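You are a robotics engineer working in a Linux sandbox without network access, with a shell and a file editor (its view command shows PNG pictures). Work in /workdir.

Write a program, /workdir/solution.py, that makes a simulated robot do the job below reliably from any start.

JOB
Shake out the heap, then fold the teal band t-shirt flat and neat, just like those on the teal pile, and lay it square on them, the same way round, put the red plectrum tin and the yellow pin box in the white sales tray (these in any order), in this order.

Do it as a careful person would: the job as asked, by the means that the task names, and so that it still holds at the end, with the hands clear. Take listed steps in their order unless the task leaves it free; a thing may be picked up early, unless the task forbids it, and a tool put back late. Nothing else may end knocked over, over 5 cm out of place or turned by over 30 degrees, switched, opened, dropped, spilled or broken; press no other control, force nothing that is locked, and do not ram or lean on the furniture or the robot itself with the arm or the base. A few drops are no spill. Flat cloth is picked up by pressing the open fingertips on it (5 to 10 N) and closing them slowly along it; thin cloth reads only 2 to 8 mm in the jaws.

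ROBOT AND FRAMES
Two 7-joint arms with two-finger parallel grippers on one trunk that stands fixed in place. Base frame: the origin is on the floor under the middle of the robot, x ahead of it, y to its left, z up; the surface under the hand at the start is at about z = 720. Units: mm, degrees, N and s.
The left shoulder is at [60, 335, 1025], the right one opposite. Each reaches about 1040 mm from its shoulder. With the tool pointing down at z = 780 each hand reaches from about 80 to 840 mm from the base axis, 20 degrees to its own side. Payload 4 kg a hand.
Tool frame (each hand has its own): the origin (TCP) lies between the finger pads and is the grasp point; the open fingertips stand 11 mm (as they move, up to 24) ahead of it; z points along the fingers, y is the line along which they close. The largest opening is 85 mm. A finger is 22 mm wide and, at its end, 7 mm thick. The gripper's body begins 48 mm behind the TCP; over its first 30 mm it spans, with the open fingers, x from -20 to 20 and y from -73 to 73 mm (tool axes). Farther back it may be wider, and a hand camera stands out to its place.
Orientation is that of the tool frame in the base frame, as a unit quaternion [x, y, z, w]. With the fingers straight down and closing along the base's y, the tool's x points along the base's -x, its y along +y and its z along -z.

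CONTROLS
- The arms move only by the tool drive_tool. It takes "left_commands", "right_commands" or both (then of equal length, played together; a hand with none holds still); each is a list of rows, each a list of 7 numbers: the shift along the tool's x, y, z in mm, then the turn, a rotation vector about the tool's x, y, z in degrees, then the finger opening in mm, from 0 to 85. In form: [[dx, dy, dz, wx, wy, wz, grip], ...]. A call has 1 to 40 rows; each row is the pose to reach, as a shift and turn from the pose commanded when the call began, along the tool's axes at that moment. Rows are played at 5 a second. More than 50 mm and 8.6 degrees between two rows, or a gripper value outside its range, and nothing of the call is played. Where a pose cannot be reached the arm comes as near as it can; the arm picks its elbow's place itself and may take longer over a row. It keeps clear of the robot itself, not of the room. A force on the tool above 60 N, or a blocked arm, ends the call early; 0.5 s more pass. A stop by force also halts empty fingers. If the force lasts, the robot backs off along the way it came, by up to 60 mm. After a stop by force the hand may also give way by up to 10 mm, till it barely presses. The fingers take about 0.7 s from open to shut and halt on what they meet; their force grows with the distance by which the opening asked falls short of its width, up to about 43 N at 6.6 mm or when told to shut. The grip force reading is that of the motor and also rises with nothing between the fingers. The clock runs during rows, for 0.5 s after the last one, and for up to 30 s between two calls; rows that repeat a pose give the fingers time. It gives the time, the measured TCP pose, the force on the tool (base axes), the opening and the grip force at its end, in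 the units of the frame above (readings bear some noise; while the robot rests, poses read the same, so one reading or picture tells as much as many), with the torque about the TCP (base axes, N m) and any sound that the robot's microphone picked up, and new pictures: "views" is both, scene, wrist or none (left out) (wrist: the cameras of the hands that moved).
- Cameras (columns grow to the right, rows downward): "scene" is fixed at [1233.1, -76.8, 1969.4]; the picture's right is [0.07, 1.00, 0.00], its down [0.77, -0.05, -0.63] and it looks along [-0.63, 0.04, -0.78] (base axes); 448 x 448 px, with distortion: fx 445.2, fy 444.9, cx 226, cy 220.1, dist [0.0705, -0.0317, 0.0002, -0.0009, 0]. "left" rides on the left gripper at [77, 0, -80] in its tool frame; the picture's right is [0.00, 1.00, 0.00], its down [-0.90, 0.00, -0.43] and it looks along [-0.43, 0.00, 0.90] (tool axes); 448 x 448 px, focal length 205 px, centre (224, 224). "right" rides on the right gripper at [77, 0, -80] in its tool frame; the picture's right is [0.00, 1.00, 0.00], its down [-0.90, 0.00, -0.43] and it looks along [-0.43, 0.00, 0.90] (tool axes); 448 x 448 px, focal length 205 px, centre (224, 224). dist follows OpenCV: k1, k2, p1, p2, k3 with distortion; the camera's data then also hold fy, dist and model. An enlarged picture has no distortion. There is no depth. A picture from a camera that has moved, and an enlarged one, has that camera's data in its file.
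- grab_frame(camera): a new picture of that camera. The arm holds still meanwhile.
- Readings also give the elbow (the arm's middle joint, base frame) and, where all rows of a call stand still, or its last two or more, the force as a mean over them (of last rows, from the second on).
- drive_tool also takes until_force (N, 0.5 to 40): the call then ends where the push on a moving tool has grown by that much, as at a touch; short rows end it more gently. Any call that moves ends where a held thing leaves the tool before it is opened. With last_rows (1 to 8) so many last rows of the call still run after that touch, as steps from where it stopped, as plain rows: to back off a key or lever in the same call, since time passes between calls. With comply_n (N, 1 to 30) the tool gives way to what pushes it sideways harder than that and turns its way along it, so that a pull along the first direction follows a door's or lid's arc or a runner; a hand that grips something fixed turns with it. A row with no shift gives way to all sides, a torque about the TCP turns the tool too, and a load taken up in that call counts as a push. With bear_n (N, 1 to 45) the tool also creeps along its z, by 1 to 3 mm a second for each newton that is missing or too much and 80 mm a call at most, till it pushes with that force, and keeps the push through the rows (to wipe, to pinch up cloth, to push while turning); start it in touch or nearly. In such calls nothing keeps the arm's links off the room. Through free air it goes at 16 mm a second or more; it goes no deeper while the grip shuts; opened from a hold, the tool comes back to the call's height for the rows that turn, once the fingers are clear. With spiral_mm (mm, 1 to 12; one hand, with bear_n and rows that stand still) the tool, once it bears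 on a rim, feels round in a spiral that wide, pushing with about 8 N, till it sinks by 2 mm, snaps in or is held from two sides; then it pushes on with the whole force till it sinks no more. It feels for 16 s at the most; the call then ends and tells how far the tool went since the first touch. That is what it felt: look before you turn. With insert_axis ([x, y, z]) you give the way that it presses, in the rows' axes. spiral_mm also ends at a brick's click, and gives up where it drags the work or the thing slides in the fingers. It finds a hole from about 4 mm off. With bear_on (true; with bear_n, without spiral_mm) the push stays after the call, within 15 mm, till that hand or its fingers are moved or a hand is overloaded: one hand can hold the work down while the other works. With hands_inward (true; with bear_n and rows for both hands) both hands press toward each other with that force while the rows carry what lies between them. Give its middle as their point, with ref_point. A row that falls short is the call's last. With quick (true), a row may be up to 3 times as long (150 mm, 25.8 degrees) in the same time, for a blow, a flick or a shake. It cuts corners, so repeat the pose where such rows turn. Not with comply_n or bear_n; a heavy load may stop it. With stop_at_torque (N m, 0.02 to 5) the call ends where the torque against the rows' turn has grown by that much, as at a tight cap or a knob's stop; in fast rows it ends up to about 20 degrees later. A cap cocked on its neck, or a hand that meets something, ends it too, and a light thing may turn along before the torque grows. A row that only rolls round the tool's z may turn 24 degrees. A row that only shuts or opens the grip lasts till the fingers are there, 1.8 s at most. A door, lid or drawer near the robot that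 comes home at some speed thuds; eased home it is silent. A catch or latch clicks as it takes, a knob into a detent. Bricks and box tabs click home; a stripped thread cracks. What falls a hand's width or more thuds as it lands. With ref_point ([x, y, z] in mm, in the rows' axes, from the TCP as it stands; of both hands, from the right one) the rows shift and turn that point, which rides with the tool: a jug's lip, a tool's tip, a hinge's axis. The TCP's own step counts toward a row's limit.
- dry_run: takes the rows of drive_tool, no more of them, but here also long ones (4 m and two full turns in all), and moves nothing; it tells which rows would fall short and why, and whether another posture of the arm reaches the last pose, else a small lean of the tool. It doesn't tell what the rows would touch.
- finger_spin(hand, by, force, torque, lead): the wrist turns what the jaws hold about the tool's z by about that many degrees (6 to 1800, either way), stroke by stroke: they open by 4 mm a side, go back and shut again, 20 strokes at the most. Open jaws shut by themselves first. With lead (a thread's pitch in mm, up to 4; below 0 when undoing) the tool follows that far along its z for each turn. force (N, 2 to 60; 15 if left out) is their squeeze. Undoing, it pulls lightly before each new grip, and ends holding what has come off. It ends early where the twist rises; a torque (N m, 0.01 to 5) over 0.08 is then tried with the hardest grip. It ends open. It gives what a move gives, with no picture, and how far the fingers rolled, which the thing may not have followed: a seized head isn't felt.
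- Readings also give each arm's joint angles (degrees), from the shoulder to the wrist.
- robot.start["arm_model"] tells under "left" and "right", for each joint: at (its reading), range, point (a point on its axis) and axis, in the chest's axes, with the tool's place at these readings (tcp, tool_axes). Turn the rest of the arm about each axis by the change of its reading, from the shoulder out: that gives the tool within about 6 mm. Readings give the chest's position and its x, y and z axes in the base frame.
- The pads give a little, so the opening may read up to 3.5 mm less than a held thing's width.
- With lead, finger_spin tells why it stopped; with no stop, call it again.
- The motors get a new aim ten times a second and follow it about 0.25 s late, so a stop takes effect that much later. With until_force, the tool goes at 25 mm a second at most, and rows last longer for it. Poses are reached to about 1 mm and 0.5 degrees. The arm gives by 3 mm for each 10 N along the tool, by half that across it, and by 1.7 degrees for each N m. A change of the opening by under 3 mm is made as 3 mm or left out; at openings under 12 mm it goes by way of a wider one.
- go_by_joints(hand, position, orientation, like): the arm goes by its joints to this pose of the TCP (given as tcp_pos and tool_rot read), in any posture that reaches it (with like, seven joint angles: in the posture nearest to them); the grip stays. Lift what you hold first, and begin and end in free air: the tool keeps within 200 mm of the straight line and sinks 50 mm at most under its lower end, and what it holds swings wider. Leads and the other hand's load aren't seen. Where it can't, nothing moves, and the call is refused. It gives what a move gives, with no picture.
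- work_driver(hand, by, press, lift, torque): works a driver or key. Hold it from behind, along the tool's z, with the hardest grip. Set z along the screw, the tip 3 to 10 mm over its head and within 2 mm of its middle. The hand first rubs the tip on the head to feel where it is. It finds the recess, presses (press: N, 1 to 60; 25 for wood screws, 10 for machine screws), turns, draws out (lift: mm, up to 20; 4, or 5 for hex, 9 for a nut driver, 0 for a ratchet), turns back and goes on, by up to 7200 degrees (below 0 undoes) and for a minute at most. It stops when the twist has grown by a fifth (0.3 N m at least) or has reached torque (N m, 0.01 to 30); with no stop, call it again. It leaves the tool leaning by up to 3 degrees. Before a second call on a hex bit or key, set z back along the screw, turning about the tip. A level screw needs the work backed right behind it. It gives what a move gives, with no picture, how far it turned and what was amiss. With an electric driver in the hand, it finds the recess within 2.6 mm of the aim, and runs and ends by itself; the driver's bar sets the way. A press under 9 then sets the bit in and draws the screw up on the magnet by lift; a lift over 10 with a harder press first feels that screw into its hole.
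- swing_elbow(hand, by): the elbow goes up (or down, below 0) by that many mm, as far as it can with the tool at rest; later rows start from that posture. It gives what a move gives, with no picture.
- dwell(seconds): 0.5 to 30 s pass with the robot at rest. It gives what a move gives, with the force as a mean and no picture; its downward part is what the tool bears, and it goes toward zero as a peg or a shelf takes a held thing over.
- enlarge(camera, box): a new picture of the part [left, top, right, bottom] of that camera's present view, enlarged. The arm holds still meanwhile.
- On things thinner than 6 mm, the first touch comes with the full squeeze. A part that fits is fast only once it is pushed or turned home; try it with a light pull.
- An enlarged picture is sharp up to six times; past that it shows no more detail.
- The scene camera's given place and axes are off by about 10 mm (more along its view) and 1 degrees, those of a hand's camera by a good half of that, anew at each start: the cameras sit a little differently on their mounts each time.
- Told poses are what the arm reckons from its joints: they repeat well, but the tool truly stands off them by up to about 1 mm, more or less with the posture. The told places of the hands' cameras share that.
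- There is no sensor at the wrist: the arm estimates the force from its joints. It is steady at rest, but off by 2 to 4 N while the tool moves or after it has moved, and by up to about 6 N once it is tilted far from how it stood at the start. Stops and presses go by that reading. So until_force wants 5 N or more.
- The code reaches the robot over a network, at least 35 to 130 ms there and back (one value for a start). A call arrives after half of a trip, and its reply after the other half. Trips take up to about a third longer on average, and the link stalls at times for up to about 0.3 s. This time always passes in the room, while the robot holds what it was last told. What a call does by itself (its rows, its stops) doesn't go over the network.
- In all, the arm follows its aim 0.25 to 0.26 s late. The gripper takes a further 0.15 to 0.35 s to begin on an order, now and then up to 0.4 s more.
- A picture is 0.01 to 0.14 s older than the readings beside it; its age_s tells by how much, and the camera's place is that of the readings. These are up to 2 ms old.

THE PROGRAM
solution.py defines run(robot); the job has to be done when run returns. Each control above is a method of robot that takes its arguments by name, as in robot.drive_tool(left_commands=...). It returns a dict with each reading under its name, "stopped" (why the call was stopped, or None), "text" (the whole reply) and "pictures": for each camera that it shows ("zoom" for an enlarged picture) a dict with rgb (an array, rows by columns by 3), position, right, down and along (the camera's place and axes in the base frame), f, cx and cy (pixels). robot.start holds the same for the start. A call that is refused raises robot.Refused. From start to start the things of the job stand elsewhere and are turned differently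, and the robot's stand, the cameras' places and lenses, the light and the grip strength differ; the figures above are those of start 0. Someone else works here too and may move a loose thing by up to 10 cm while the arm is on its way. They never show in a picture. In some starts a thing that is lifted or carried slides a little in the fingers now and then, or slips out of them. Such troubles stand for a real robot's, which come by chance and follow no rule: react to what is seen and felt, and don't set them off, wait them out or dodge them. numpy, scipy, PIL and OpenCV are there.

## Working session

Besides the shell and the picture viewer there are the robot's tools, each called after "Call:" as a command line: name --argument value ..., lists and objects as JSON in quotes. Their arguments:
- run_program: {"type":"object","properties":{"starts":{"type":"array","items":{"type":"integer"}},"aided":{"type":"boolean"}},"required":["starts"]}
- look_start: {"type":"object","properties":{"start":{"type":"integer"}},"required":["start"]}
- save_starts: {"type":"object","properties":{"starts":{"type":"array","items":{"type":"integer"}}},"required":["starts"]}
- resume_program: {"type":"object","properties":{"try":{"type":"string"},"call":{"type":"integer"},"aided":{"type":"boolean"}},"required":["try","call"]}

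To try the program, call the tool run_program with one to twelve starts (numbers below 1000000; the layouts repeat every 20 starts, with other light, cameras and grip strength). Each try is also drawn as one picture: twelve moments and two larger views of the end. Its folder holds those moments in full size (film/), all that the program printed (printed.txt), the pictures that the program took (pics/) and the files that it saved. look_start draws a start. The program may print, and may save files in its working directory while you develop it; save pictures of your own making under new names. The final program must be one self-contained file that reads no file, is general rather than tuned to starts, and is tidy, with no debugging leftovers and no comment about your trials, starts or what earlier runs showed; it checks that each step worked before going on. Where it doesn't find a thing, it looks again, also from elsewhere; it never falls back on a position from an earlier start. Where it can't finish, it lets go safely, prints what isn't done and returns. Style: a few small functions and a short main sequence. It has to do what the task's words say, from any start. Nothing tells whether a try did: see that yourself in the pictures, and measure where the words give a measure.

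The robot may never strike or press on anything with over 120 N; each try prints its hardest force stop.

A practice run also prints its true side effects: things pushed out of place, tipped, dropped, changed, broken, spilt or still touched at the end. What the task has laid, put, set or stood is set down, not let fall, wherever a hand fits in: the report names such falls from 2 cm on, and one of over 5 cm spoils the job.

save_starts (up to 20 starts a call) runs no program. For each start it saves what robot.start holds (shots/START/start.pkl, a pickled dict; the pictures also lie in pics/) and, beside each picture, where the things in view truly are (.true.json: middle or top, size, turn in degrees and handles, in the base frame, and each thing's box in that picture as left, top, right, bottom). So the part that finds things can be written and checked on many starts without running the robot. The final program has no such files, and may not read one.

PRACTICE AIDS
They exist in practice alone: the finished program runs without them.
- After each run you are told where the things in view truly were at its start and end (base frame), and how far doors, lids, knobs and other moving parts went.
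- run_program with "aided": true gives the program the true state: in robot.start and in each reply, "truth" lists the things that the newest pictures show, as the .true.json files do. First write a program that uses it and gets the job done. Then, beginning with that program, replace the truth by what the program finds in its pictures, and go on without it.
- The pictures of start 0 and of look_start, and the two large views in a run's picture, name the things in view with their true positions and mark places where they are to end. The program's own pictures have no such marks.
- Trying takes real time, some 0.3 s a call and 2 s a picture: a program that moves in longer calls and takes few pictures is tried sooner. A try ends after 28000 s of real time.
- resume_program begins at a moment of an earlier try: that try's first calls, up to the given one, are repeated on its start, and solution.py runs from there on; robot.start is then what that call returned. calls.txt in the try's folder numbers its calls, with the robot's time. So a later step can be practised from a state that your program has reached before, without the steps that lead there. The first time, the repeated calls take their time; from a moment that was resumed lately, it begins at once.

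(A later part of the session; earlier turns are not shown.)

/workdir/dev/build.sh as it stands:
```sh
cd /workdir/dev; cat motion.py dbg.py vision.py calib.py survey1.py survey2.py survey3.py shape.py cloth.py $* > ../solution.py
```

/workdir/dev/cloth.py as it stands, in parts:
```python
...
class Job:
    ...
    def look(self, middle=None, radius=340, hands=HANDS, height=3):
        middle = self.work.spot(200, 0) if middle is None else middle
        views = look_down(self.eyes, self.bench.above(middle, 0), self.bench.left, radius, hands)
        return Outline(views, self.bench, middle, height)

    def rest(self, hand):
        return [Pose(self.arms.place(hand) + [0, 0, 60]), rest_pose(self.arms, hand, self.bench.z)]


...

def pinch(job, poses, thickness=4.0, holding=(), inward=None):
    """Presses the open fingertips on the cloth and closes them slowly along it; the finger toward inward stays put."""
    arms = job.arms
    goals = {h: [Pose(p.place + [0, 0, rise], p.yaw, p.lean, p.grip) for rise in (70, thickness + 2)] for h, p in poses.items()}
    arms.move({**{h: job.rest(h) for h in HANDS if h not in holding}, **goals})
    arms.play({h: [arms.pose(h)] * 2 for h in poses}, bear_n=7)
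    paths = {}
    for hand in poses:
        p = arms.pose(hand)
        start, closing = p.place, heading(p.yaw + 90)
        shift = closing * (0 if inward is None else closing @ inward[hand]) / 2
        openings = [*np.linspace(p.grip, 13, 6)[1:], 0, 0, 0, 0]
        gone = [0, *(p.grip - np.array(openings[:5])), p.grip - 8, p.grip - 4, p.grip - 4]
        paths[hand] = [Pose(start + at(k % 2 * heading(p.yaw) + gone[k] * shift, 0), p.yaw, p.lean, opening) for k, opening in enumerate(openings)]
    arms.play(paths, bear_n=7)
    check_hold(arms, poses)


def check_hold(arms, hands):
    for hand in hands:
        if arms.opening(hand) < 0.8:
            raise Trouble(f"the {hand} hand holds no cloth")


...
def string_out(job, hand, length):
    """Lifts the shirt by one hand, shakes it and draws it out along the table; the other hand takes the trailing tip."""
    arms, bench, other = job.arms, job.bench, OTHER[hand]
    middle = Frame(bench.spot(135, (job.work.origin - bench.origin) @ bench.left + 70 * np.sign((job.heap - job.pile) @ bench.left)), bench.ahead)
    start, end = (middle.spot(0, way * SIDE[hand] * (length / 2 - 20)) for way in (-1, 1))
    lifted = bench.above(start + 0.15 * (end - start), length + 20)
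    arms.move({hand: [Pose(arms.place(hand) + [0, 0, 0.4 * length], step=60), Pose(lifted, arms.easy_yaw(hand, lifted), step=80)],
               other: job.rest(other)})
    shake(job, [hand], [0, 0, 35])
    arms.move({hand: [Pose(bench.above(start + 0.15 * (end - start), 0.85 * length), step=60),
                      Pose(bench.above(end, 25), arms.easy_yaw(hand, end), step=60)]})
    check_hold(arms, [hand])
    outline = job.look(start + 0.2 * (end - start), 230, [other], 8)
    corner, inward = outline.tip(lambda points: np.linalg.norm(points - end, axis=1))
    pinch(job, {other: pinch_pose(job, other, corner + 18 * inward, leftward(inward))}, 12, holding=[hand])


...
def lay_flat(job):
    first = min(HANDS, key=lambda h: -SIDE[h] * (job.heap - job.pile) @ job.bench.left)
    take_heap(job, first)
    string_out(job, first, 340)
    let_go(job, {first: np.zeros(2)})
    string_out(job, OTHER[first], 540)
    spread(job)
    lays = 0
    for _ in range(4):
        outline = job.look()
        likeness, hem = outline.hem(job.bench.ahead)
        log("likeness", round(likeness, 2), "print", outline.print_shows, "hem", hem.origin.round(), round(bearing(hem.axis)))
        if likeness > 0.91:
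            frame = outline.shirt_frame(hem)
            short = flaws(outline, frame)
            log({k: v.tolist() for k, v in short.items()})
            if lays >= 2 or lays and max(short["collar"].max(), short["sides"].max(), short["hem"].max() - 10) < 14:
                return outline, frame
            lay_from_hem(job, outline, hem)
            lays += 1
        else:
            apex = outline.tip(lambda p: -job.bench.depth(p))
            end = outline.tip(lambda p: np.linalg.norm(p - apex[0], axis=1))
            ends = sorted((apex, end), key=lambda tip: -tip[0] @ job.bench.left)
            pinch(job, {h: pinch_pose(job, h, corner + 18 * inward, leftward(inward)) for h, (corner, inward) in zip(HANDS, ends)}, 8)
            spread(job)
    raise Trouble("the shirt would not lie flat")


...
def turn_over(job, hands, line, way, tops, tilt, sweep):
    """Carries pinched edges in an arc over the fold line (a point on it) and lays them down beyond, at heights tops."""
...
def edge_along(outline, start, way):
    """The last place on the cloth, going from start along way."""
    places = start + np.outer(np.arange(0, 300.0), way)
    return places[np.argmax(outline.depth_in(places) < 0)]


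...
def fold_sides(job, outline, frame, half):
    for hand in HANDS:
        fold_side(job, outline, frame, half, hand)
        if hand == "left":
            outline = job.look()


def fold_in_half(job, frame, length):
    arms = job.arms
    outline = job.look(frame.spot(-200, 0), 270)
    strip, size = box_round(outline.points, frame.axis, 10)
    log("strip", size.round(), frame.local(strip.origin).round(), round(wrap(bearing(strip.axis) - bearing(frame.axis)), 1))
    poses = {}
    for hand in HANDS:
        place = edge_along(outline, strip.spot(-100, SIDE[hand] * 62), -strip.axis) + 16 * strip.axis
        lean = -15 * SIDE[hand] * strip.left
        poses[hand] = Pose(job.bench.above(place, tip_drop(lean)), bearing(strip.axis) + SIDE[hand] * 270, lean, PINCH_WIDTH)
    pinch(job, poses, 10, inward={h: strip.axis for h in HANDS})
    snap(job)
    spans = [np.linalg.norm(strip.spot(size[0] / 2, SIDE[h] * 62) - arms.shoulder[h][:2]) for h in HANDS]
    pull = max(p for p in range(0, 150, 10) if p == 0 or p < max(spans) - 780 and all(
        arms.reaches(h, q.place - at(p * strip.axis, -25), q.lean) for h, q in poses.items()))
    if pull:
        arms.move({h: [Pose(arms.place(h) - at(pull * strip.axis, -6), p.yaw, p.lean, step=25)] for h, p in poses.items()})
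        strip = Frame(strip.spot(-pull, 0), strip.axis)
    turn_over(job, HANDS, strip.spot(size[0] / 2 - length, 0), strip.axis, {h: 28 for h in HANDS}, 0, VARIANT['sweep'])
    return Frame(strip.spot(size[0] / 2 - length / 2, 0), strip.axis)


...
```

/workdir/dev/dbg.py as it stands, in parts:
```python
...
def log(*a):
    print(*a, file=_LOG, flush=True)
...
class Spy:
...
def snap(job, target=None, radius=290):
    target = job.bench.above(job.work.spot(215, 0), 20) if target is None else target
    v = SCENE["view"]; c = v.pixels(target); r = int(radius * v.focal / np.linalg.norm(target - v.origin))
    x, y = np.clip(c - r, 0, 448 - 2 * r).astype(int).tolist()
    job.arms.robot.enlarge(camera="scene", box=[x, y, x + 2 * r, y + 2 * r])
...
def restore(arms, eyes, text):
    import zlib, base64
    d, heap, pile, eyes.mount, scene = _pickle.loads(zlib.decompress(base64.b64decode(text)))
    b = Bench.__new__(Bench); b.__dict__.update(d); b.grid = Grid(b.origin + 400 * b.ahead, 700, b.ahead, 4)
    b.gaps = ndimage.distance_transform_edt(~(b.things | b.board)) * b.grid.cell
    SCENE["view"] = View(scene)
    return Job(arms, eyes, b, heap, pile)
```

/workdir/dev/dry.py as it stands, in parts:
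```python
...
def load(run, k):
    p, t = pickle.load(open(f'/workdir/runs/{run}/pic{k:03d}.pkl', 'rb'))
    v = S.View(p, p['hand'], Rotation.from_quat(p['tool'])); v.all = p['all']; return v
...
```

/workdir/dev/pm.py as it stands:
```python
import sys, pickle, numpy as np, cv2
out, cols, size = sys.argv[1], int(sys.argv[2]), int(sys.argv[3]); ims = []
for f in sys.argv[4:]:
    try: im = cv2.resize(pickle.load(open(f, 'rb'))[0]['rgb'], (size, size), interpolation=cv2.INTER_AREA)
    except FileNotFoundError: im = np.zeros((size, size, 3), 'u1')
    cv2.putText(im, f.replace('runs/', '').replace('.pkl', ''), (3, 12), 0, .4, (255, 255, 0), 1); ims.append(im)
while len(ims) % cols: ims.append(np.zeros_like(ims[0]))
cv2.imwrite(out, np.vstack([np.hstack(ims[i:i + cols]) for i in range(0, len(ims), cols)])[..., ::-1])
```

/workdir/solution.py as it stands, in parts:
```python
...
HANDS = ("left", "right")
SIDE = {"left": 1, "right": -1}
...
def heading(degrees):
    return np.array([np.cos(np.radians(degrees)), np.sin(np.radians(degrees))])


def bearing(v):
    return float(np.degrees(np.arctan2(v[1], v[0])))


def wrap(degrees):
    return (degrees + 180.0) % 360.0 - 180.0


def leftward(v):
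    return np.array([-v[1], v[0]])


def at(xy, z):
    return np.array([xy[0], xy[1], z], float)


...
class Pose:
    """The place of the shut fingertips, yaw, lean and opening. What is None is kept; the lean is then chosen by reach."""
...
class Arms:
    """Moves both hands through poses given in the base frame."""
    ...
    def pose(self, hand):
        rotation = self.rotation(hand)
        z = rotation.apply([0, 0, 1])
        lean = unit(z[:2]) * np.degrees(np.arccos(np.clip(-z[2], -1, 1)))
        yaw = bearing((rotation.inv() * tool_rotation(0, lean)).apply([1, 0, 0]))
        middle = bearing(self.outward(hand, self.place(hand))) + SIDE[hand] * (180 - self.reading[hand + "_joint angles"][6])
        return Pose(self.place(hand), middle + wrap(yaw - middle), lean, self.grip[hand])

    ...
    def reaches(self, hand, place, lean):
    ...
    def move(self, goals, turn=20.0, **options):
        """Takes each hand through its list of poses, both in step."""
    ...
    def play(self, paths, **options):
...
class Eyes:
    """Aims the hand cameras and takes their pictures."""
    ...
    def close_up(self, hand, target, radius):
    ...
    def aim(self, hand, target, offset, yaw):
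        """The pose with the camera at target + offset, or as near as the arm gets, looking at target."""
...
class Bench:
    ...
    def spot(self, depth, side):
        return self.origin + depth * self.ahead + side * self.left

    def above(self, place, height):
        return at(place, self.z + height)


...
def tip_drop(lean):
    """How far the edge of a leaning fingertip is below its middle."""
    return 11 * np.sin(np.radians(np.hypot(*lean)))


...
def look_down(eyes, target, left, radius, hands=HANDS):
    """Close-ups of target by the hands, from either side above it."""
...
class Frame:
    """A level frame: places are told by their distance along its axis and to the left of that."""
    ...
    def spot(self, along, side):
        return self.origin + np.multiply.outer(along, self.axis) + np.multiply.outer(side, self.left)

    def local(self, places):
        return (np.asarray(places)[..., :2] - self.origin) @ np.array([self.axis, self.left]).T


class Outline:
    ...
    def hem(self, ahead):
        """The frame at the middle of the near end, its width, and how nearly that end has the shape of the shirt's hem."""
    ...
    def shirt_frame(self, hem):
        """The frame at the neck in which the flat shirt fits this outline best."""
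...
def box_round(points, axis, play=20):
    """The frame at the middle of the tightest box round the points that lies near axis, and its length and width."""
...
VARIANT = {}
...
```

```bash
cd /workdir; cat > dev/lg.py <<'E'
import sys, re
f, a = sys.argv[1], int(sys.argv[2]) if len(sys.argv) > 2 else 0
b = int(sys.argv[3]) if len(sys.argv) > 3 else 999; k = 0
for l in open(f'/workdir/runs/{f}/log.txt'):
    m = re.match(r'#(\d+)', l); k = int(m.group(1)) if m else k
    if not a <= k <= b: continue
    l = re.sub(r' real=\d+', '', l.strip()); l = re.sub(r'(\d\d)\.\d+', r'\1', l).replace(', ', ',')
    if 'q' not in sys.argv[4:]: l = re.sub(r' q=\[[^\]]*\]', '', l)
    if re.match(r'#\d+ (enlarge|grab)', l) and 'c' not in sys.argv[4:]: l = ' '.join(l.split()[:3] + l.split()[-2:])
    print(l[:330])
E
python3 dev/lg.py 008_start7 39; for s in 0 5 9 2 18; do echo $s; grep -E "^(like|strip|packet|TROUB|\{)" runs/008_start$s/log.txt | cut -c1-250; grep -E "enlarge" runs/008_start$s/log.txt | awk '{printf "%s%s ", $1, substr($3,1,1)}'; echo; done
```

```text
#39 t=77 n=11 l [680,248,803] F[0.3,-0.7,-1.3] o=2.3 r [676,-200,803] F[0.0,-0.7,-0.6] o=3.5
#40 t=79 n=4 l [681,248,881] F[1.6,0.4,-1.5] o=36 r [676,-200,881] F[0.8,0.2,-0.5] o=36
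#41 t=82 n=5 l [445,167,1142] F[-0.9,0.4,-3.1] o=85 r [441,-115,1141] F[0.9,-0.1,-0.9] o=85
#42 enlarge left 0.69 753
#43 enlarge right 0.69 753
likeness 0.86 print True hem [433. -51.] 17
#44 t=85 n=7 l [401,99,754] F[0.3,0.8,-1.4] o=35 r [708,-212,756] F[0.0,-0.3,1.4] o=36
#45 t=86 n=2 l [401,100,747] F[1.0,-0.5,-1.6] o=35 r [706,-212,747] F[-1.4,-0.8,-0.1] o=36
#46 t=88 n=9 l [402,99,746] F[0.3,1.2,8.6] o=4.1 r [706,-211,745] F[-4.3,-0.5,8.2] o=4.9
#47 t=92 n=11 l [328,248,1138] F[-0.8,-0.4,-2.0] o=4.3 r [324,-194,1136] F[-1.2,0.3,-0.9] o=4.3
#48 t=95 n=10 l [327,247,1138] F[0.6,-0.7,-2.9] o=4.3 r [323,-194,1136] F[-0.5,0.2,0.0] o=4.3
#49 t=99 n=11 l [680,246,803] F[0.0,0.3,-2.9] o=4.3 r [677,-195,802] F[-0.4,1.9,-0.6] o=4.3
#50 t=102 n=4 l [681,246,880] F[-0.6,2.1,-0.2] o=36 r [676,-195,880] F[0.8,-0.2,-0.8] o=36
#51 t=104 n=5 l [444,169,1143] F[-0.8,0.1,-1.6] o=85 r [442,-119,1142] F[1.3,-1.8,-0.7] o=85
#52 enlarge left 0.75 747
#53 enlarge right 0.75 747
likeness 1.01 print False hem [421.  27.] 1
{'collar': [25,34,24,8.0,25,32,24,10],'sides': [-3.0,-1.0,-3.0,-6.0,-4.0,-3.0],'hem': [69,70,71,71,69,68,68,70],'sleeves': [-13,18,33,-22,10,29]}
#54 t=107 n=5 l [431,167,750] F[0.2,-0.1,-3.3] o=36 r [439,-112,749] F[-1.2,-0.8,0.9] o=36
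#55 t=108 n=2 l [432,166,745] F[-1.1,1.3,6.2] o=36 r [439,-113,746] F[-0.4,-1.5,1.5] o=36
#56 t=110 n=9 l [433,164,746] F[0.3,-2.0,7.8] o=5.5 r [439,-110,746] F[-1.3,3.4,7.7] o=4.9
#57 t=118 n=30 l [341,166,748] F[2.4,-2.3,2.9] o=5.2 r [336,-114,748] F[1.1,3.8,4.9] o=4.3
#58 t=122 n=5 l [302,166,826] F[-0.6,1.9,-3.5] o=36 r [296,-114,827] F[0.4,-0.3,-0.6] o=36
#59 t=125 n=5 l [442,171,1141] F[0.2,0.5,-1.5] o=85 r [440,-117,1140] F[-0.1,-0.5,-0.8] o=84
#60 enlarge left 0.93 747
#61 enlarge right 0.93 747
likeness 1.01 print False hem [312.  27.] 1
{'collar': [7.0,6.0,1.0,2.0,7.0,5.0,-1.0,-3.0],'sides': [-8.0,-7.0,-6.0,-2.0,-0.0,-2.0],'hem': [-10,-11,-11,-14,-10,-9.0,-8.0,-10],'sleeves': [6.0,21,7.0,24,31,4.0]}
#62 t=128 n=6 l [647,199,749] F[-0.2,1.6,-2.0] o=36 r [332,168,750] F[0.2,-0.8,0.7] o=36
#63 t=129 n=2 l [649,198,746] F[-1.5,0.4,4.3] o=36 r [331,169,746] F[1.0,-0.1,3.4] o=36
#64 t=132 n=9 l [649,185,747] F[0.1,4.0,8.4] o=4.3 r [331,155,747] F[-1.6,1.3,5.8] o=4.1
#65 enlarge scene 0.89 745
#66 t=135 n=8 l [639,24,751] F[1.0,1.7,0.9] o=4.3 r [329,68,746] F[0.4,-0.5,0.6] o=4.1
#67 enlarge scene 0.71 750
#68 t=138 n=6 l [636,-13,820] F[2.1,0.0,-4.0] o=24 r [328,28,817] F[0.7,-1.1,-0.5] o=24
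#69 t=141 n=6 l [442,168,1140] F[0.0,0.7,-1.3] o=85 r [443,-117,1139] F[-1.2,-0.3,0.6] o=84
#70 enlarge left 0.7 753
#71 enlarge right 0.7 753
#72 t=144 n=6 l [330,-111,750] F[0.1,1.2,-2.3] o=36 r [640,-144,750] F[-0.5,-1.3,0.2] o=35
#73 t=145 n=2 l [330,-112,745] F[-0.9,0.7,5.3] o=36 r [640,-144,747] F[-1.7,-0.7,5.8] o=36
#74 t=148 n=9 l [330,-98,746] F[1.5,-1.7,6.4] o=4.1 r [642,-129,748] F[-0.2,-1.4,8.9] o=4.1
#75 enlarge scene 0.67 753
#76 t=151 n=8 l [332,-20,748] F[-0.3,-0.3,-2.0] o=4.1 r [637,-8.8,763] F[-0.7,2.4,1.1] o=4.1
#77 enlarge scene 0.51 769
#78 t=154 n=6 l [333,19,818] F[-0.6,-0.5,-2.0] o=24 r [635,29,832] F[-0.5,1.7,-0.2] o=24
#79 t=157 n=6 l [472,160,1078] F[0.2,1.1,-1.4] o=85 r [471,-117,1079] F[-0.6,0.1,-1.6] o=85
#80 enlarge left 0.51 753
#81 enlarge right 0.51 753
strip [429. 173.] [-217.   -3.] -0.5
#82 t=161 n=6 l [322,92,758] F[0.1,0.7,-0.9] o=36 r [319,-42,760] F[-0.1,-1.0,0.8] o=36
#83 t=162 n=2 l [323,91,753] F[0.2,1.3,0.7] o=36 r [320,-42,755] F[1.4,-1.0,0.3] o=36
#84 t=165 n=9 l [337,88,749] F[-2.5,-0.2,6.1] o=6.1 r [335,-39,750] F[0.2,0.8,5.6] o=4.1
#85 enlarge scene 0.49 753
#86 t=170 n=16 l [669,78,775] F[0.5,1.1,-1.6] o=5.2 r [662,-51,774] F[-0.6,-1.1,-0.5] o=4.1
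#87 enlarge scene 0.26 773
#88 t=172 n=6 l [708,77,846] F[2.4,-0.6,-0.8] o=24 r [701,-53,845] F[-0.1,-0.6,-1.5] o=24
#89 t=175 n=6 l [554,151,1017] F[0.9,2.0,-1.8] o=85 r [552,-121,1018] F[0.8,-0.3,0.2] o=85
#90 enlarge left 0.26 765
#91 enlarge right 0.26 765
packet [220. 173.] [622.  14.] -1.8
#92 t=178 n=9 l [436,452,1124] F[0.7,2.3,-2.6] o=85 r [533,17,761] F[-1.4,-1.2,0.5] o=60
#93 t=179 n=2 r [533,17,755] F[0.3,-1.1,0.0] o=60
#94 t=182 n=9 r [534,18,749] F[0.7,0.4,6.3] o=7.2
#95 t=188 n=28 r [659,-409,1069] F[-0.8,0.0,0.7] o=4.1
#96 enlarge scene 0.11 1066
#97 t=192 n=14 r [444,-370,846] F[-0.2,0.2,3.1] o=4.1
#98 enlarge scene 0.23 864
#99 t=193 n=5 r [398,-362,926] F[-1.7,0.2,0.5] o=36
#100 t=196 n=7 r [482,-380,1111] F[-0.5,0.6,0.6] o=85
#101 enlarge right 0.25 864
#102 t=198 n=3 r [440,-195,911] F[-2.0,1.9,0.4] o=85
#103 enlarge right 0.25 864
0
{'across': 1, 'width': 36, 'tilt': 0, 'sweep': 30, 'inset': 16, 'wide': 45}
likeness 1.01 print False hem [579. -14.] -4
{'collar': [49.0, 37.0, 28.0, 15.0, 49.0, 33.0, 22.0, 5.0], 'sides': [-1.0, -3.0, 13.0, -4.0, 2.0, 19.0], 'hem': [97.0, 96.0, 96.0, 96.0, 97.0, 98.0, 98.0, 99.0], 'sleeves': [-17.0, 19.0, 32.0, -5.0, 33.0, 31.0]}
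likeness 1.01 print False hem [436. -54.] 3
{'collar': [9.0, 6.0, 4.0, 1.0, 9.0, 6.0, -3.0, -3.0], 'sides': [-4.0, -2.0, -2.0, -2.0, 1.0, -4.0], 'hem': [-12.0, -12.0, -15.0, -14.0, -12.0, -11.0, -11.0, -7.0], 'sleeves': [12.0, 17.0, -11.0, 13.0, 17.0, 9.0]}
TROUBLE the left hand fell short of [ 602.   86. 1057.]
#2l #3r #5l #6r #8l #9r #11l #12r #18l #24r #33l #42l #43r #50l #51r #55s #57s #60l #61r #65s #67s #72l #73r 
5
{'across': 1, 'width': 26, 'tilt': 0, 'sweep': 20, 'inset': 16, 'wide': 45}
likeness 0.86 print True hem [702. -99.] 11
likeness 1.01 print False hem [693. -36.] -14
{'collar': [20.0, 27.0, 18.0, 7.0, 20.0, 12.0, -0.0, -21.0], 'sides': [-7.0, -2.0, 5.0, -3.0, -8.0, 25.0], 'hem': [101.0, 98.0, 96.0, 94.0, 101.0, 104.0, 109.0, 112.0], 'sleeves': [-23.0, -0.0, 25.0, 48.0, 56.0, 33.0]}
likeness 1.02 print False hem [613. -71.] 6
{'collar': [6.0, 8.0, -3.0, -2.0, 6.0, 2.0, -2.0, -2.0], 'sides': [-11.0, -9.0, -9.0, -2.0, -2.0, -2.0], 'hem': [-9.0, -10.0, -12.0, -13.0, -9.0, -7.0, -7.0, -8.0], 'sleeves': [13.0, 22.0, -9.0, 6.0, 13.0, -7.0]}
TROUBLE the left hand fell short of [950. -27. 742.]
#2l #3r #5l #6r #8l #9r #11l #12r #18l #24r #33l #42l #43r #52l #53r #60l #61r #65s #69l #70r 
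9
{'across': 0, 'width': 36, 'tilt': 0, 'sweep': 0, 'inset': 25, 'wide': 60}
likeness 0.86 print True hem [ 467. -349.] 11
likeness 1.01 print False hem [ 443. -298.] -4
{'collar': [27.0, 37.0, 30.0, 15.0, 27.0, 32.0, 24.0, 10.0], 'sides': [-10.0, -10.0, -4.0, -3.0, -1.0, -2.0], 'hem': [58.0, 58.0, 57.0, 56.0, 58.0, 61.0, 62.0, 65.0], 'sleeves': [-28.0, 5.0, 22.0, -13.0, 9.0, 31.0]}
likeness 1.02 print False hem [ 343. -302.] -2
{'collar': [5.0, 6.0, -2.0, -3.0, 5.0, 3.0, -6.0, -4.0], 'sides': [-12.0, -8.0, -4.0, -8.0, -8.0, -8.0], 'hem': [-14.0, -16.0, -19.0, -21.0, -14.0, -15.0, -14.0, -14.0], 'sleeves': [3.0, 18.0, -3.0, 22.0, 9.0, -3.0]}
strip [426. 128.] [-223.    1.] -2.5
packet [257. 126.] [ 557. -300.] -2.5
#2l #3r #5l #6r #8l #9r #11l #12r #18l #24r #33l #42l #43r #52l #53r #60l #61r #65s #67s #70l #71r #75s #77s #80l #81r #85s #88s #91l #92r #97s #99s #102r #104r 
2
{'across': 0, 'width': 36, 'tilt': 40, 'sweep': 10, 'inset': 16, 'wide': 45}
likeness 1.01 print False hem [614. -74.] 1
{'collar': [11.0, 17.0, 6.0, -14.0, 11.0, 17.0, 10.0, -5.0], 'sides': [-1.0, -4.0, 11.0, -3.0, -3.0, 4.0], 'hem': [88.0, 91.0, 93.0, 94.0, 88.0, 88.0, 87.0, 90.0], 'sleeves': [6.0, 42.0, 34.0, -15.0, 19.0, 30.0]}
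likeness 1.01 print False hem [503. -68.] 1
{'collar': [8.0, 6.0, 2.0, -1.0, 8.0, 7.0, -2.0, -2.0], 'sides': [-6.0, -2.0, -2.0, -4.0, -4.0, -6.0], 'hem': [-13.0, -15.0, -14.0, -12.0, -13.0, -12.0, -13.0, -14.0], 'sleeves': [12.0, 26.0, 10.0, 17.0, 28.0, -8.0]}
strip [425. 148.] [-218.   -2.] -2.5
packet [235. 146.] [678. -76.] -6.2
#2l #3r #5l #6r #8l #9r #11l #12r #18l #24r #33l #42l #43r #50l #51r #55s #57s #60l #61r #65s #67s #70l #71r #75s #78s #81l #82r #87s #89s #92r #94r 
18
{'across': 1, 'width': 26, 'tilt': 35, 'sweep': 20, 'inset': 25, 'wide': 60}
likeness 0.84 print True hem [474.  76.] 13
likeness 1.02 print False hem [439. 156.] -5
{'collar': [16.0, 28.0, 19.0, 4.0, 16.0, 23.0, 16.0, 0.0], 'sides': [-5.0, -7.0, -5.0, -4.0, -2.0, -3.0], 'hem': [71.0, 73.0, 75.0, 75.0, 71.0, 70.0, 68.0, 69.0], 'sleeves': [-15.0, 17.0, 31.0, -16.0, 15.0, 30.0]}
likeness 1.02 print False hem [359. 128.] 3
{'collar': [6.0, 9.0, -2.0, -1.0, 6.0, 1.0, -2.0, -3.0], 'sides': [-12.0, -10.0, -7.0, -2.0, -1.0, -1.0], 'hem': [-5.0, -9.0, -13.0, -15.0, -5.0, -5.0, -6.0, -6.0], 'sleeves': [2.0, 14.0, -4.0, 12.0, 29.0, 6.0]}
strip [430. 173.] [-217.    2.] -1.0
packet [231. 174.] [640. 128.] -1.8
#2l #3r #5l #6r #8l #9r #11l #12r #18l #24r #33l #42l #43r #52l #53r #60l #61r #65s #67s #70l #71r #75s #77s #80l #81r #85s #88s #91l #92r #97s #99s #102r #104r 
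```

```bash
cd /workdir; rm -f v/b.png; R=runs/008_start; python3 dev/pm.py v/b.png 5 380 ${R}7/pic{070,080,087,090,096,098,101,103}.pkl ${R}0/pic{060,072}.pkl ${R}18/pic{070,080,088,091,097,099,102,104}.pkl ${R}9/pic080.pkl ${R}2/pic070.pkl
```

```text
(no output)
```

View /workdir/v/b.png

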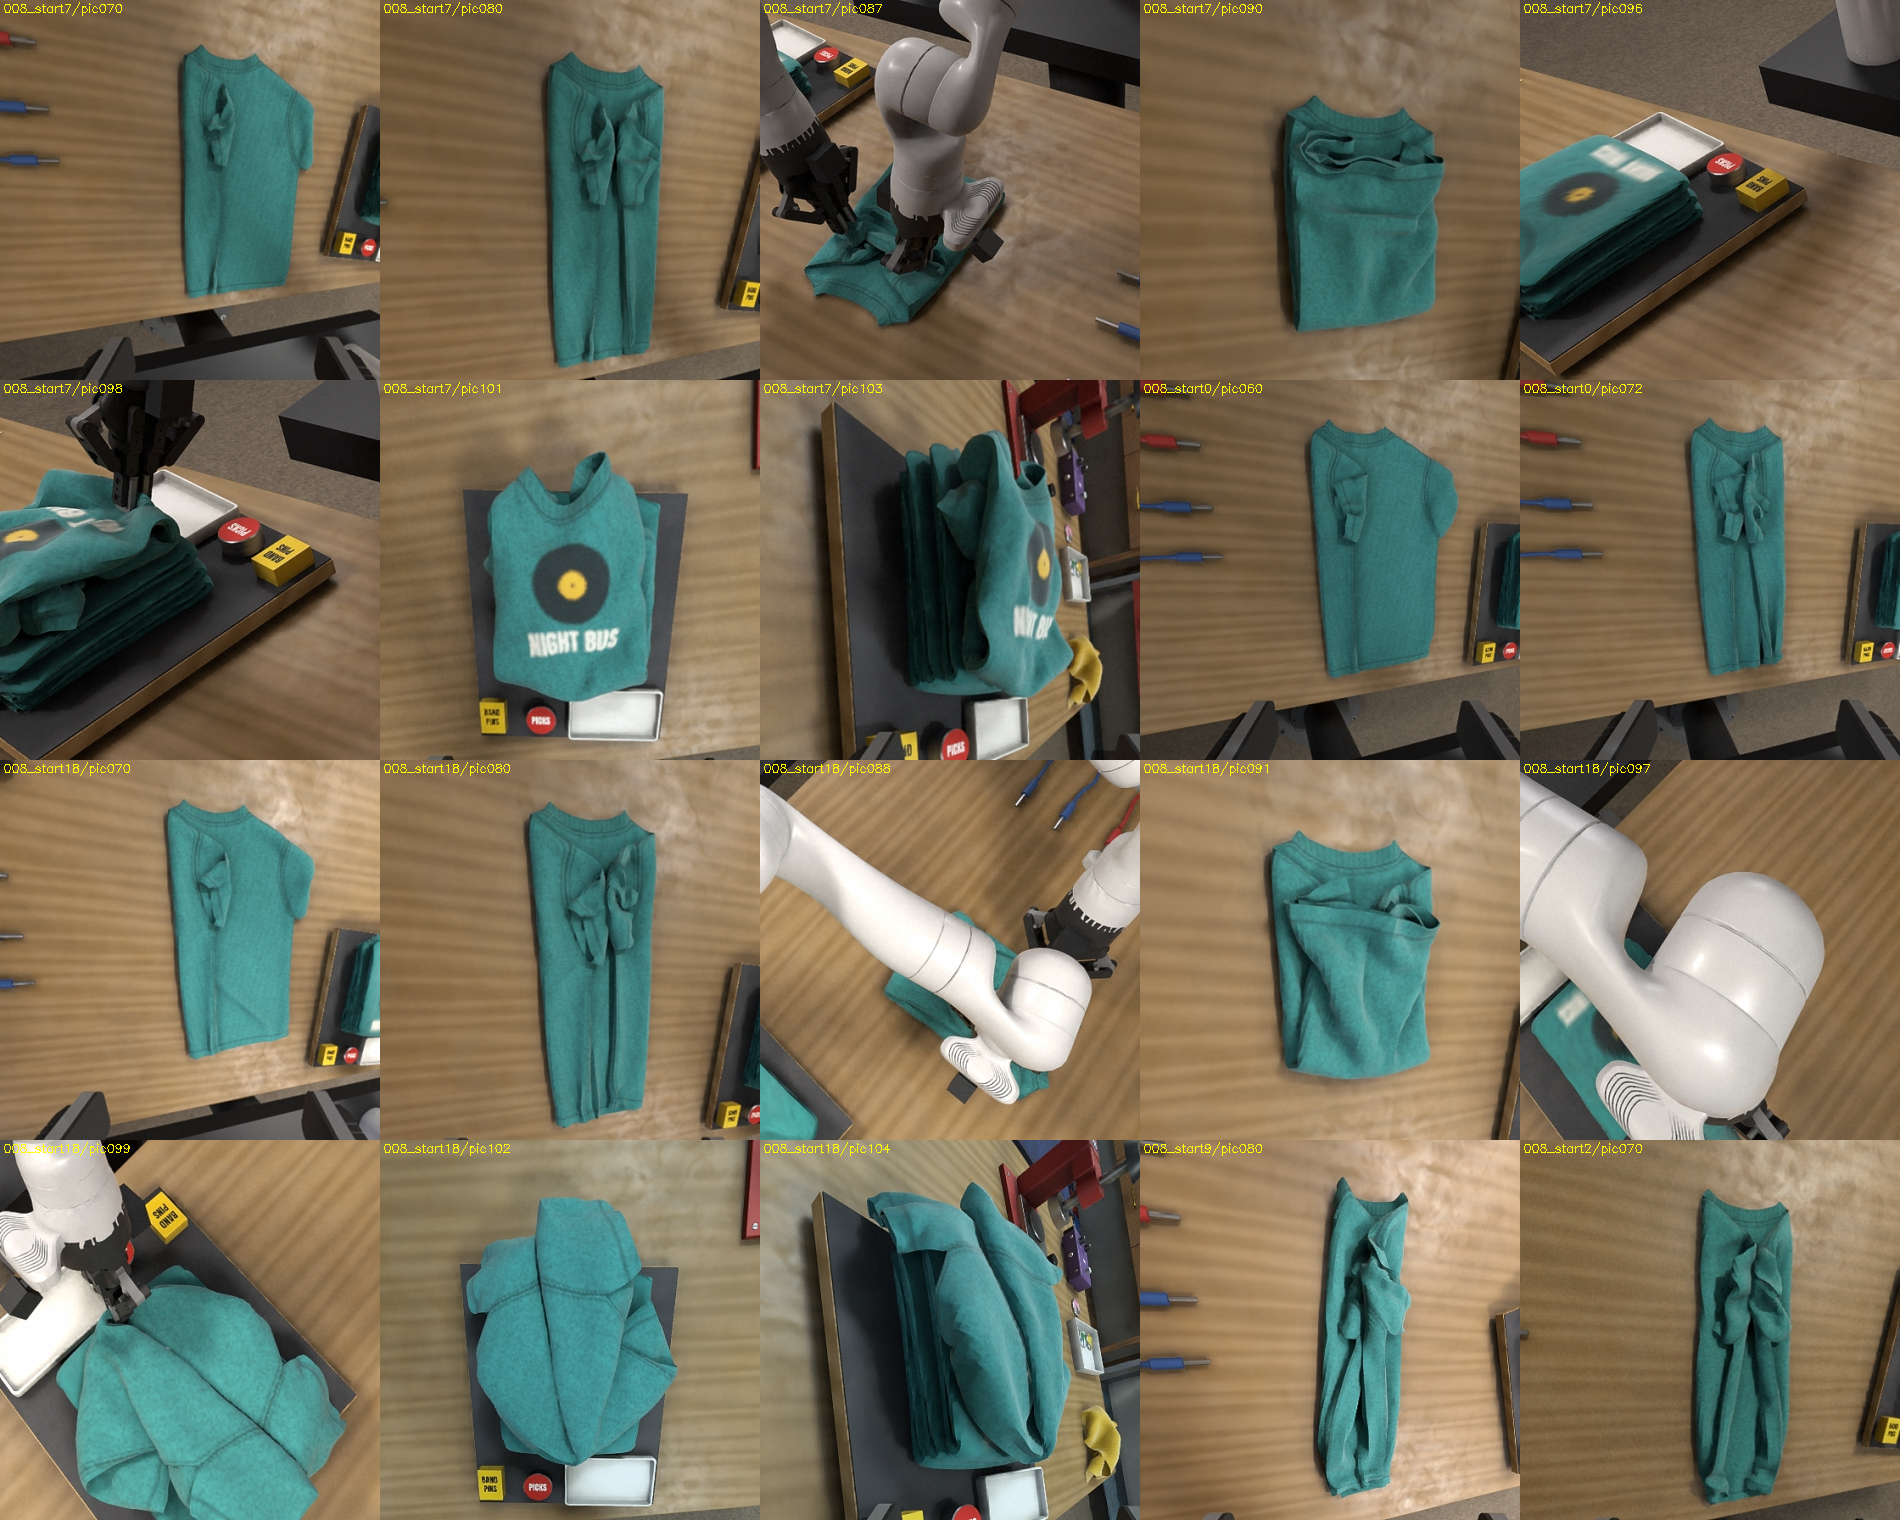

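```bash
cd /workdir; which gcc g++ cc clang; python3 - <<'E'
import json, glob, numpy as np
for n in range(20):
    th=[]
    for c in ['scene','left','right']: th+=json.load(open(f'shots/{n}/pics/000_{c}.true.json'))['things']
    P=[t for t in th if t['name']=='folded teal t-shirt']
    B=[t for t in th if t['name']=='black merch board']
    if not P: print(n,'none'); continue
    P=max(P,key=lambda t:t['centre'][2]); c=np.array(P['centre'][:2]); a=np.radians(P['yaw']+90); ax=np.array([np.cos(a),np.sin(a)]); l=np.array([-ax[1],ax[0]])
    d=lambda u,v,s:int(np.linalg.norm(c+u*ax+v*l-[60,335*s]))
    print(n,c,P['yaw']+90,'L: nearL',d(-100,65,1),'farL',d(100,65,1),'nearR',d(-100,-65,1),'| R: near',d(-100,0,-1),'far',d(100,0,-1))
E
python3 dev/lg.py 008_start18 78 104 c | cut -c1-200; python3 dev/lg.py 008_start5 61 67 q;  python3 dev/lg.py 008_start0 66 70 q
```

```text
0 [ 610. -447.] 0.0 L: nearL 846 farL 967 nearR 959 | R: near 463 far 659
1 [ 804. -458.] -10.0 L: nearL 968 farL 1134 nearR 1052 | R: near 654 far 854
2 [ 751. -479.] -9.0 L: nearL 949 farL 1107 nearR 1040 | R: near 605 far 805
3 [ 651. -377.] -10.0 L: nearL 807 farL 966 nearR 898 | R: near 493 far 692
4 [ 668. -359.] -9.0 L: nearL 804 farL 964 nearR 894 | R: near 509 far 707
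5 none
6 [ 618. -454.] 4.0 L: nearL 860 farL 970 nearR 977 | R: near 475 far 667
7 [ 546. -391.] -10.0 L: nearL 758 farL 903 nearR 859 | R: near 389 far 589
8 [ 639. -446.] 6.0 L: nearL 867 farL 974 nearR 984 | R: near 494 far 685
9 [ 553. -714.] 17.0 L: nearL 1084 farL 1114 nearR 1214 | R: near 569 far 684
10 [ 622. -413.] 6.0 L: nearL 830 farL 938 nearR 947 | R: near 470 far 664
11 [ 569. -409.] 1.0 L: nearL 793 farL 910 nearR 908 | R: near 415 far 613
12 [ 591. -389.] -9.0 L: nearL 781 farL 930 nearR 880 | R: near 433 far 633
13 [ 828. -434.] 15.0 L: nearL 982 farL 1086 nearR 1099 | R: near 682 far 867
14 [ 644. -295.] -13.0 L: nearL 739 farL 911 nearR 820 | R: near 490 far 681
15 [ 570. -325.] 1.0 L: nearL 723 farL 850 nearR 834 | R: near 410 far 610
16 [ 146. -918.] -36.0 L: nearL 1142 farL 1275 nearR 1247 | R: near 524 far 663
17 [ 546. -418.] -15.0 L: nearL 778 farL 933 nearR 873 | R: near 393 far 592
18 [ 473. -248.] -6.0 L: nearL 600 farL 741 nearR 707 | R: near 328 far 518
19 none
#78 t=151 n=7 l [383,152,818] F[-0.5,0.1,0.1] o=24 r [674,159,835] F[-0.8,-0.7,0.9] o=24
#79 t=154 n=5 l [516,271,1079] F[0.2,0.0,-0.9] o=85 r [515,-9.0,1079] F[-0.1,0.5,-0.5] o=85
#80 enlarge left [[366,112,731],[358,163,739],[675,162,742],[690,85,744]] [779,134,722] 0.5 765
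#81 enlarge right [[366,112,731],[358,163,739],[675,162,742],[690,85,744]] [779,134,722] 0.5 765
strip [430. 173.] [-217.    2.] -1.0
#82 t=157 n=6 l [360,206,757] F[0.0,-0.7,0.1] o=36 r [367,67,757] F[0.2,-0.4,1.2] o=36
#83 t=158 n=2 l [360,204,753] F[-0.1,-0.4,0.6] o=36 r [367,69,754] F[-0.5,0.5,1.6] o=36
#84 t=161 n=9 l [375,201,748] F[-2.5,0.2,6.6] o=3.6 r [383,71,748] F[-1.5,1.6,6.1] o=4.0
#85 enlarge scene [[371,112,737],[364,164,742],[674,161,742],[688,84,744]] [778,132,722] 0.49 764
#86 t=162 n=2 l [347,203,752] F[0.4,-0.6,-0.1] o=3.6 r [353,71,752] F[1.6,-0.4,0.4] o=3.6
#87 t=167 n=16 l [686,196,781] F[-0.7,-0.1,0.6] o=3.6 r [675,65,781] F[0.2,0.6,0.3] o=3.6
#88 enlarge scene [[696,109,777],[684,158,785],[651,161,738],[667,82,738]] [756,131,722] 0.28 786
#89 t=169 n=7 l [736,195,852] F[-1.1,-1.1,-0.3] o=23 r [723,63,850] F[1.5,-0.2,-1.0] o=23
#90 t=172 n=6 l [570,267,1016] F[0.1,0.6,-0.2] o=85 r [568,-4.4,1017] F[-0.3,0.5,0.5] o=85
#91 enlarge left [[706,109,765],[723,156,741],[651,161,739],[667,81,739]] [756,131,722] 0.28 776
#92 enlarge right [[706,109,765],[723,156,741],[651,161,739],[667,81,739]] [756,131,722] 0.28 776
packet [231. 174.] [640. 128.] -1.8
#93 t=176 n=8 l [436,453,1125] F[-0.5,-1.0,-0.7] o=85 r [546,130,762] F[0.9,-0.1,1.5] o=60
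#94 t=177 n=2 r [546,130,759] F[0.9,-0.7,0.3] o=60
#95 t=180 n=9 r [548,130,749] F[-0.5,-0.8,5.7] o=5.0
#96 t=186 n=29 r [590,-261,1081] F[0.9,0.0,-0.1] o=4.3
#97 enlarge scene [[597,-218,865],[560,-318,874],[626,-318,800],[597,-165,805]] [554,-249,817] 0.12 1074
#98 t=190 n=14 r [366,-233,846] F[1.3,0.3,1.8] o=4.3
#99 enlarge scene [[551,-201,818],[514,-325,813],[624,-290,801],[607,-170,759]] [545,-262,812] 0.3 857
#100 t=192 n=5 r [320,-229,925] F[0.2,0.8,-0.2] o=36
#101 t=196 n=6 r [407,-240,1093] F[-0.6,0.3,-1.3] o=85
#102 enlarge right [[552,-202,815],[514,-325,813],[624,-290,797],[604,-171,755]] [545,-262,812] 0.31 856
#103 t=199 n=3 r [347,-74,904] F[0.4,-0.3,-0.3] o=85
#104 enlarge right [[552,-202,815],[514,-325,813],[624,-290,797],[604,-171,755]] [545,-262,812] 0.31 856
#61 enlarge right 0.94 750
likeness 1.02 print False hem [613. -71.] 6
{'collar': [6.0,8.0,-3.0,-2.0,6.0,2.0,-2.0,-2.0],'sides': [-11,-9.0,-9.0,-2.0,-2.0,-2.0],'hem': [-9.0,-10,-12,-13,-9.0,-7.0,-7.0,-8.0],'sleeves': [13,22,-9.0,6.0,13,-7.0]}
#62 t=134 n=6 l [914,134,752] F[-0.5,-0.6,0.2] o=26 q=[10,80,-30,32,58,43,-46] r [619,80,750] F[-0.9,0.6,0.4] o=26 q=[35,71,-6,38,6,71,-34]
#63 t=135 n=2 l [917,134,748] F[-1.2,-0.3,2.0] o=26 q=[11,82,-31,30,58,44,-45] r [619,80,746] F[-2.2,0.2,2.7] o=26 q=[35,71,-6,39,6,70,-34]
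#64 t=137 n=9 l [923,125,747] F[-2.4,0.5,6.0] o=4.0 q=[12,83,-31,26,57,45,-43] r [620,71,746] F[-2.4,3.5,6.6] o=2.3 q=[34,70,-6,41,6,69,-34]
#65 enlarge scene 0.92 750
#66 t=143 n=8 l [927,39,805] F[-0.6,-1.7,0.3] o=3.6 q=[13,93,-98,30,132,59,-55] r [625,6.3,780] F[-0.3,3.0,0.4] o=2.3 q=[28,63,-6,52,6,66,-30] left hand out of reach,approached as far as the arm can: row 5 (row 5: the arm would meet the other arm; short by 19 mm and 2.0 degrees)
TROUBLE the left hand fell short of [950. -27. 742.]
#67 t=145 n=2 l [927,45,907] F[0.5,-0.7,1.5] o=60 q=[6,87,-108,32,119,60,-44] r [624,4.7,879] F[-0.5,1.6,1.0] o=60 q=[28,56,-7,47,6,77,-29]
#66 t=116 n=8 l [457,-120,751] F[-0.5,-1.3,2.4] o=4.8 q=[51,57,6,71,-6,53,-46] r [767,-69,765] F[0.7,-1.0,1.6] o=4.0 q=[18,72,-12,34,14,65,-24]
#67 enlarge scene 0.51 763
#68 t=120 n=8 l [456,-60,820] F[-0.3,-0.9,0.7] o=23 q=[44,46,-1,80,1,54,-46] r [763,-10,835] F[0.2,-1.3,0.4] o=24 q=[22,67,-11,34,13,65,-28]
#69 t=121 n=5 l [456,-61,830] F[-1.1,0.0,-1.3] o=23 q=[44,46,-1,79,1,56,-46] r [763,-11,853] F[-0.5,-1.0,-0.7] o=24 q=[21,66,-12,34,12,66,-27] left hand out of reach,approached as far as the arm can: row 1 (row 1: the arm would meet the other arm; short by 24 mm and 0.0 degrees)
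TROUBLE the left hand fell short of [ 602.   86. 1057.]
#70 t=124 n=2 l [456,-60,925] F[0.0,0.7,-0.9] o=60 q=[28,43,-32,72,22,71,-61] r [763,-11,957] F[-0.1,-0.3,0.9] o=60 q=[21,58,-13,32,12,71,-27] left hand out of reach,approached as far as the arm can: row 2 (row 2: the arm would meet the other arm; short by 4.0 mm and 0.0 degrees)which: no gcc in (/usr/local/sbin:/usr/local/bin:/usr/sbin:/usr/bin:/sbin:/bin)
which: no g++ in (/usr/local/sbin:/usr/local/bin:/usr/sbin:/usr/bin:/sbin:/bin)
which: no cc in (/usr/local/sbin:/usr/local/bin:/usr/sbin:/usr/bin:/sbin:/bin)
which: no clang in (/usr/local/sbin:/usr/local/bin:/usr/sbin:/usr/bin:/sbin:/bin)
```

```bash
cd /workdir; python3 - <<'E'
s=open('dev/cloth.py').read()
s=s.replace('''    goals = {h: [Pose(p.place + [0, 0, rise], p.yaw, p.lean, p.grip) for rise in (70, thickness + 2)] for h, p in poses.items()}
    arms.move({**{h: job.rest(h) for h in HANDS if h not in holding}, **goals})
    arms.play({h: [arms.pose(h)] * 2 for h in poses}, bear_n=7)
''','''    goals = {h: [Pose(p.place + [0, 0, rise], p.yaw, p.lean, p.grip) for rise in (70, thickness)] for h, p in poses.items()}
    arms.move({**{h: job.rest(h) for h in HANDS if h not in holding}, **goals})
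    for _ in range(3):
        reply = arms.play({h: [arms.pose(h)] * 3 for h in poses}, bear_n=8)
        if min(reply[h + "_ft_force"][2] for h in poses) > 3:
            break
''')
s=s.replace("arms.play(paths, bear_n=7)","arms.play(paths, bear_n=8)").replace("thickness=4.0","thickness=3.0")
s=s.replace("leftward(inward))}, 12, holding","leftward(inward))}, 6, holding").replace("zip(HANDS, ends)}, 8)","zip(HANDS, ends)}, 5)")
a=s.index("def fold_in_half")
s=s[:a]+'''def fold_in_half(job, frame):
    arms = job.arms
    outline = job.look(frame.spot(-200, 0), 270)
    strip, size = box_round(outline.points, frame.axis, 10)
    log("strip", size.round(), frame.local(strip.origin).round(), round(wrap(bearing(strip.axis) - bearing(frame.axis)), 1))
    poses, width = {}, VARIANT["hem_width"]
    for hand in HANDS:
        place = edge_along(outline, strip.spot(-100, SIDE[hand] * 60), -strip.axis) + (width / 2 - 4) * strip.axis
        lean = -15 * SIDE[hand] * strip.left
        poses[hand] = Pose(job.bench.above(place, tip_drop(lean)), bearing(strip.axis) + SIDE[hand] * 270, lean, width)
    pinch(job, poses, 6, inward={h: strip.axis for h in HANDS})
    spans = [np.linalg.norm(strip.spot(size[0] / 2, SIDE[h] * 62) - arms.shoulder[h][:2]) for h in HANDS]
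    pull = max(p for p in range(0, 210, 10) if p == 0 or p < max(spans) - 700 and all(
        arms.reaches(h, q.place - at(p * strip.axis, -25), q.lean) for h, q in poses.items()))
    if pull:
        arms.move({h: [Pose(arms.place(h) - at(pull * strip.axis, -6), p.yaw, p.lean, step=25)] for h, p in poses.items()})
        strip = Frame(strip.spot(-pull, 0), strip.axis)
    turn_over(job, HANDS, strip.spot(4, 0), strip.axis, {h: 18 for h in HANDS}, VARIANT["hem_tilt"], VARIANT["hem_sweep"])
    return Frame(strip.spot(size[0] / 4, 0), strip.axis)


def stack(job, packet, pile, top):
    """Takes the folded shirt by collar and hem together, turns it round and lays it face up on the pile."""
    arms, hand, width = job.arms, "right", VARIANT["wide"]
    outline = job.look(packet.origin, 200, height=10)
    packet, size = box_round(outline.points, packet.axis)
    log("packet", size.round(), packet.origin.round(), round(bearing(packet.axis), 1))
    place = edge_along(outline, packet.origin, packet.axis) - (width / 2 - 4) * packet.axis
    pinch(job, {hand: Pose(job.bench.above(place, 0), bearing(packet.axis) - 90, np.zeros(2), width)}, 6, inward={hand: -packet.axis})
    held, fold = arms.pose(hand), packet.spot(-size[0] / 2 + 10, 0)
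    hang = np.linalg.norm(held.place[:2] - fold) + 10
    yaw = held.yaw - 180 + wrap(bearing(pile.axis) - bearing(packet.axis))
    near = at(pile.spot(-size[0] / 2 + 12, 0), top + hang + 40)
    rise = [Pose(job.bench.above(fold + (hang - 15) * np.cos(a) * packet.axis, 8 + (hang - 15) * np.sin(a)), step=30) for a in np.radians([20, 45, 70, 90])]
    arms.move({hand: rise + [Pose(at(fold, near[2]), step=30)]})
    watch(job, at(fold, near[2] - 90))
    arms.move({hand: [Pose(near, yaw, step=40), Pose(), Pose(), Pose()]}, turn=12)
    watch(job, near - [0, 0, 90])
    arc = [Pose(at(near[:2] + (hang - 18) * np.sin(a) * pile.axis, top + 18 + (hang - 22) * np.cos(a) ** 1.3), step=20) for a in np.radians([0, 15, 35, 60, 89])]
    arms.move({hand: arc})
    check_hold(arms, [hand])
    watch(job, at(pile.origin, top + 20))
    end = arms.pose(hand)
    arms.move({hand: [Pose(grip=26), Pose(), Pose(), Pose(end.place + at(VARIANT["sweep_end"] * pile.axis, 5), None, end.lean, step=12),
                      Pose(end.place + at((VARIANT["sweep_end"] + 30) * pile.axis, 70), None, end.lean, step=40)]})
'''
open('dev/cloth.py','w').write(s)
open('dev/dbg.py','a').write('''def watch(job, target, radius=170):
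    arms = job.arms; spot = target + [120, 420, 60]
    try:
        arms.move({"left": [job.eyes.aim("left", target, [120, 420, 90], 90)]})
    except Trouble as t: log("watch", t)
    job.eyes.close_up("left", target, radius); snap(job, target, radius + 20)
''')
open('dev/e7.py','w').write('''VARIANT = dict(across=1, width=32, tilt=20, sweep=25, hem_width=40, hem_tilt=20, hem_sweep=30, wide=46, sweep_end=30)
def run(robot):
    robot = Spy(robot); arms = Arms(robot); eyes = Eyes(arms); job = restore(arms, eyes, STATE)
    log("clock", _time.strftime("%X"), robot.start["time_s"])
    pile = Frame([546, -391], heading(-10))
    try:
        if robot.start["time_s"] < 130:
            outline = job.look(); frame = outline.shirt_frame(outline.hem(job.bench.ahead)[1])
            VARIANT.update(width=40, tilt=0, sweep=60, wide=60)
            fold_sides(job, outline, frame, 95)
        else:
            frame = Frame([738, 27], heading(1))
        packet = fold_in_half(job, frame)
        stack(job, packet, pile, 810)
        look_down(eyes, at(pile.origin, 830), pile.left, 190, ["right"])
        watch(job, at(pile.origin, 820))
    except Trouble as trouble:
        log("TROUBLE", trouble); print(trouble)
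    log("clock", _time.strftime("%X"))
''')
open('dev/state.py','w').write('''import sys, zlib, base64
open('/workdir/dev/_state.py','w').write('STATE = %r\\n' % base64.b64encode(zlib.compress(open(f'/workdir/runs/{sys.argv[1]}/bench.pkl','rb').read())).decode())
''')
E
python3 dev/state.py 008_start7; sh dev/build.sh _state.py e7.py; python3 -c "import ast;ast.parse(open('solution.py').read())"; sed -n '59,62p;79,82p' runs/008_start7/calls.txt | cut -c1-150
```

```text
59 125.2 s drive_tool
60 125.3 s enlarge
61 125.3 s enlarge
62 128.2 s drive_tool
79 157.7 s drive_tool
80 157.8 s enlarge
81 157.8 s enlarge
82 161.1 s drive_tool
```

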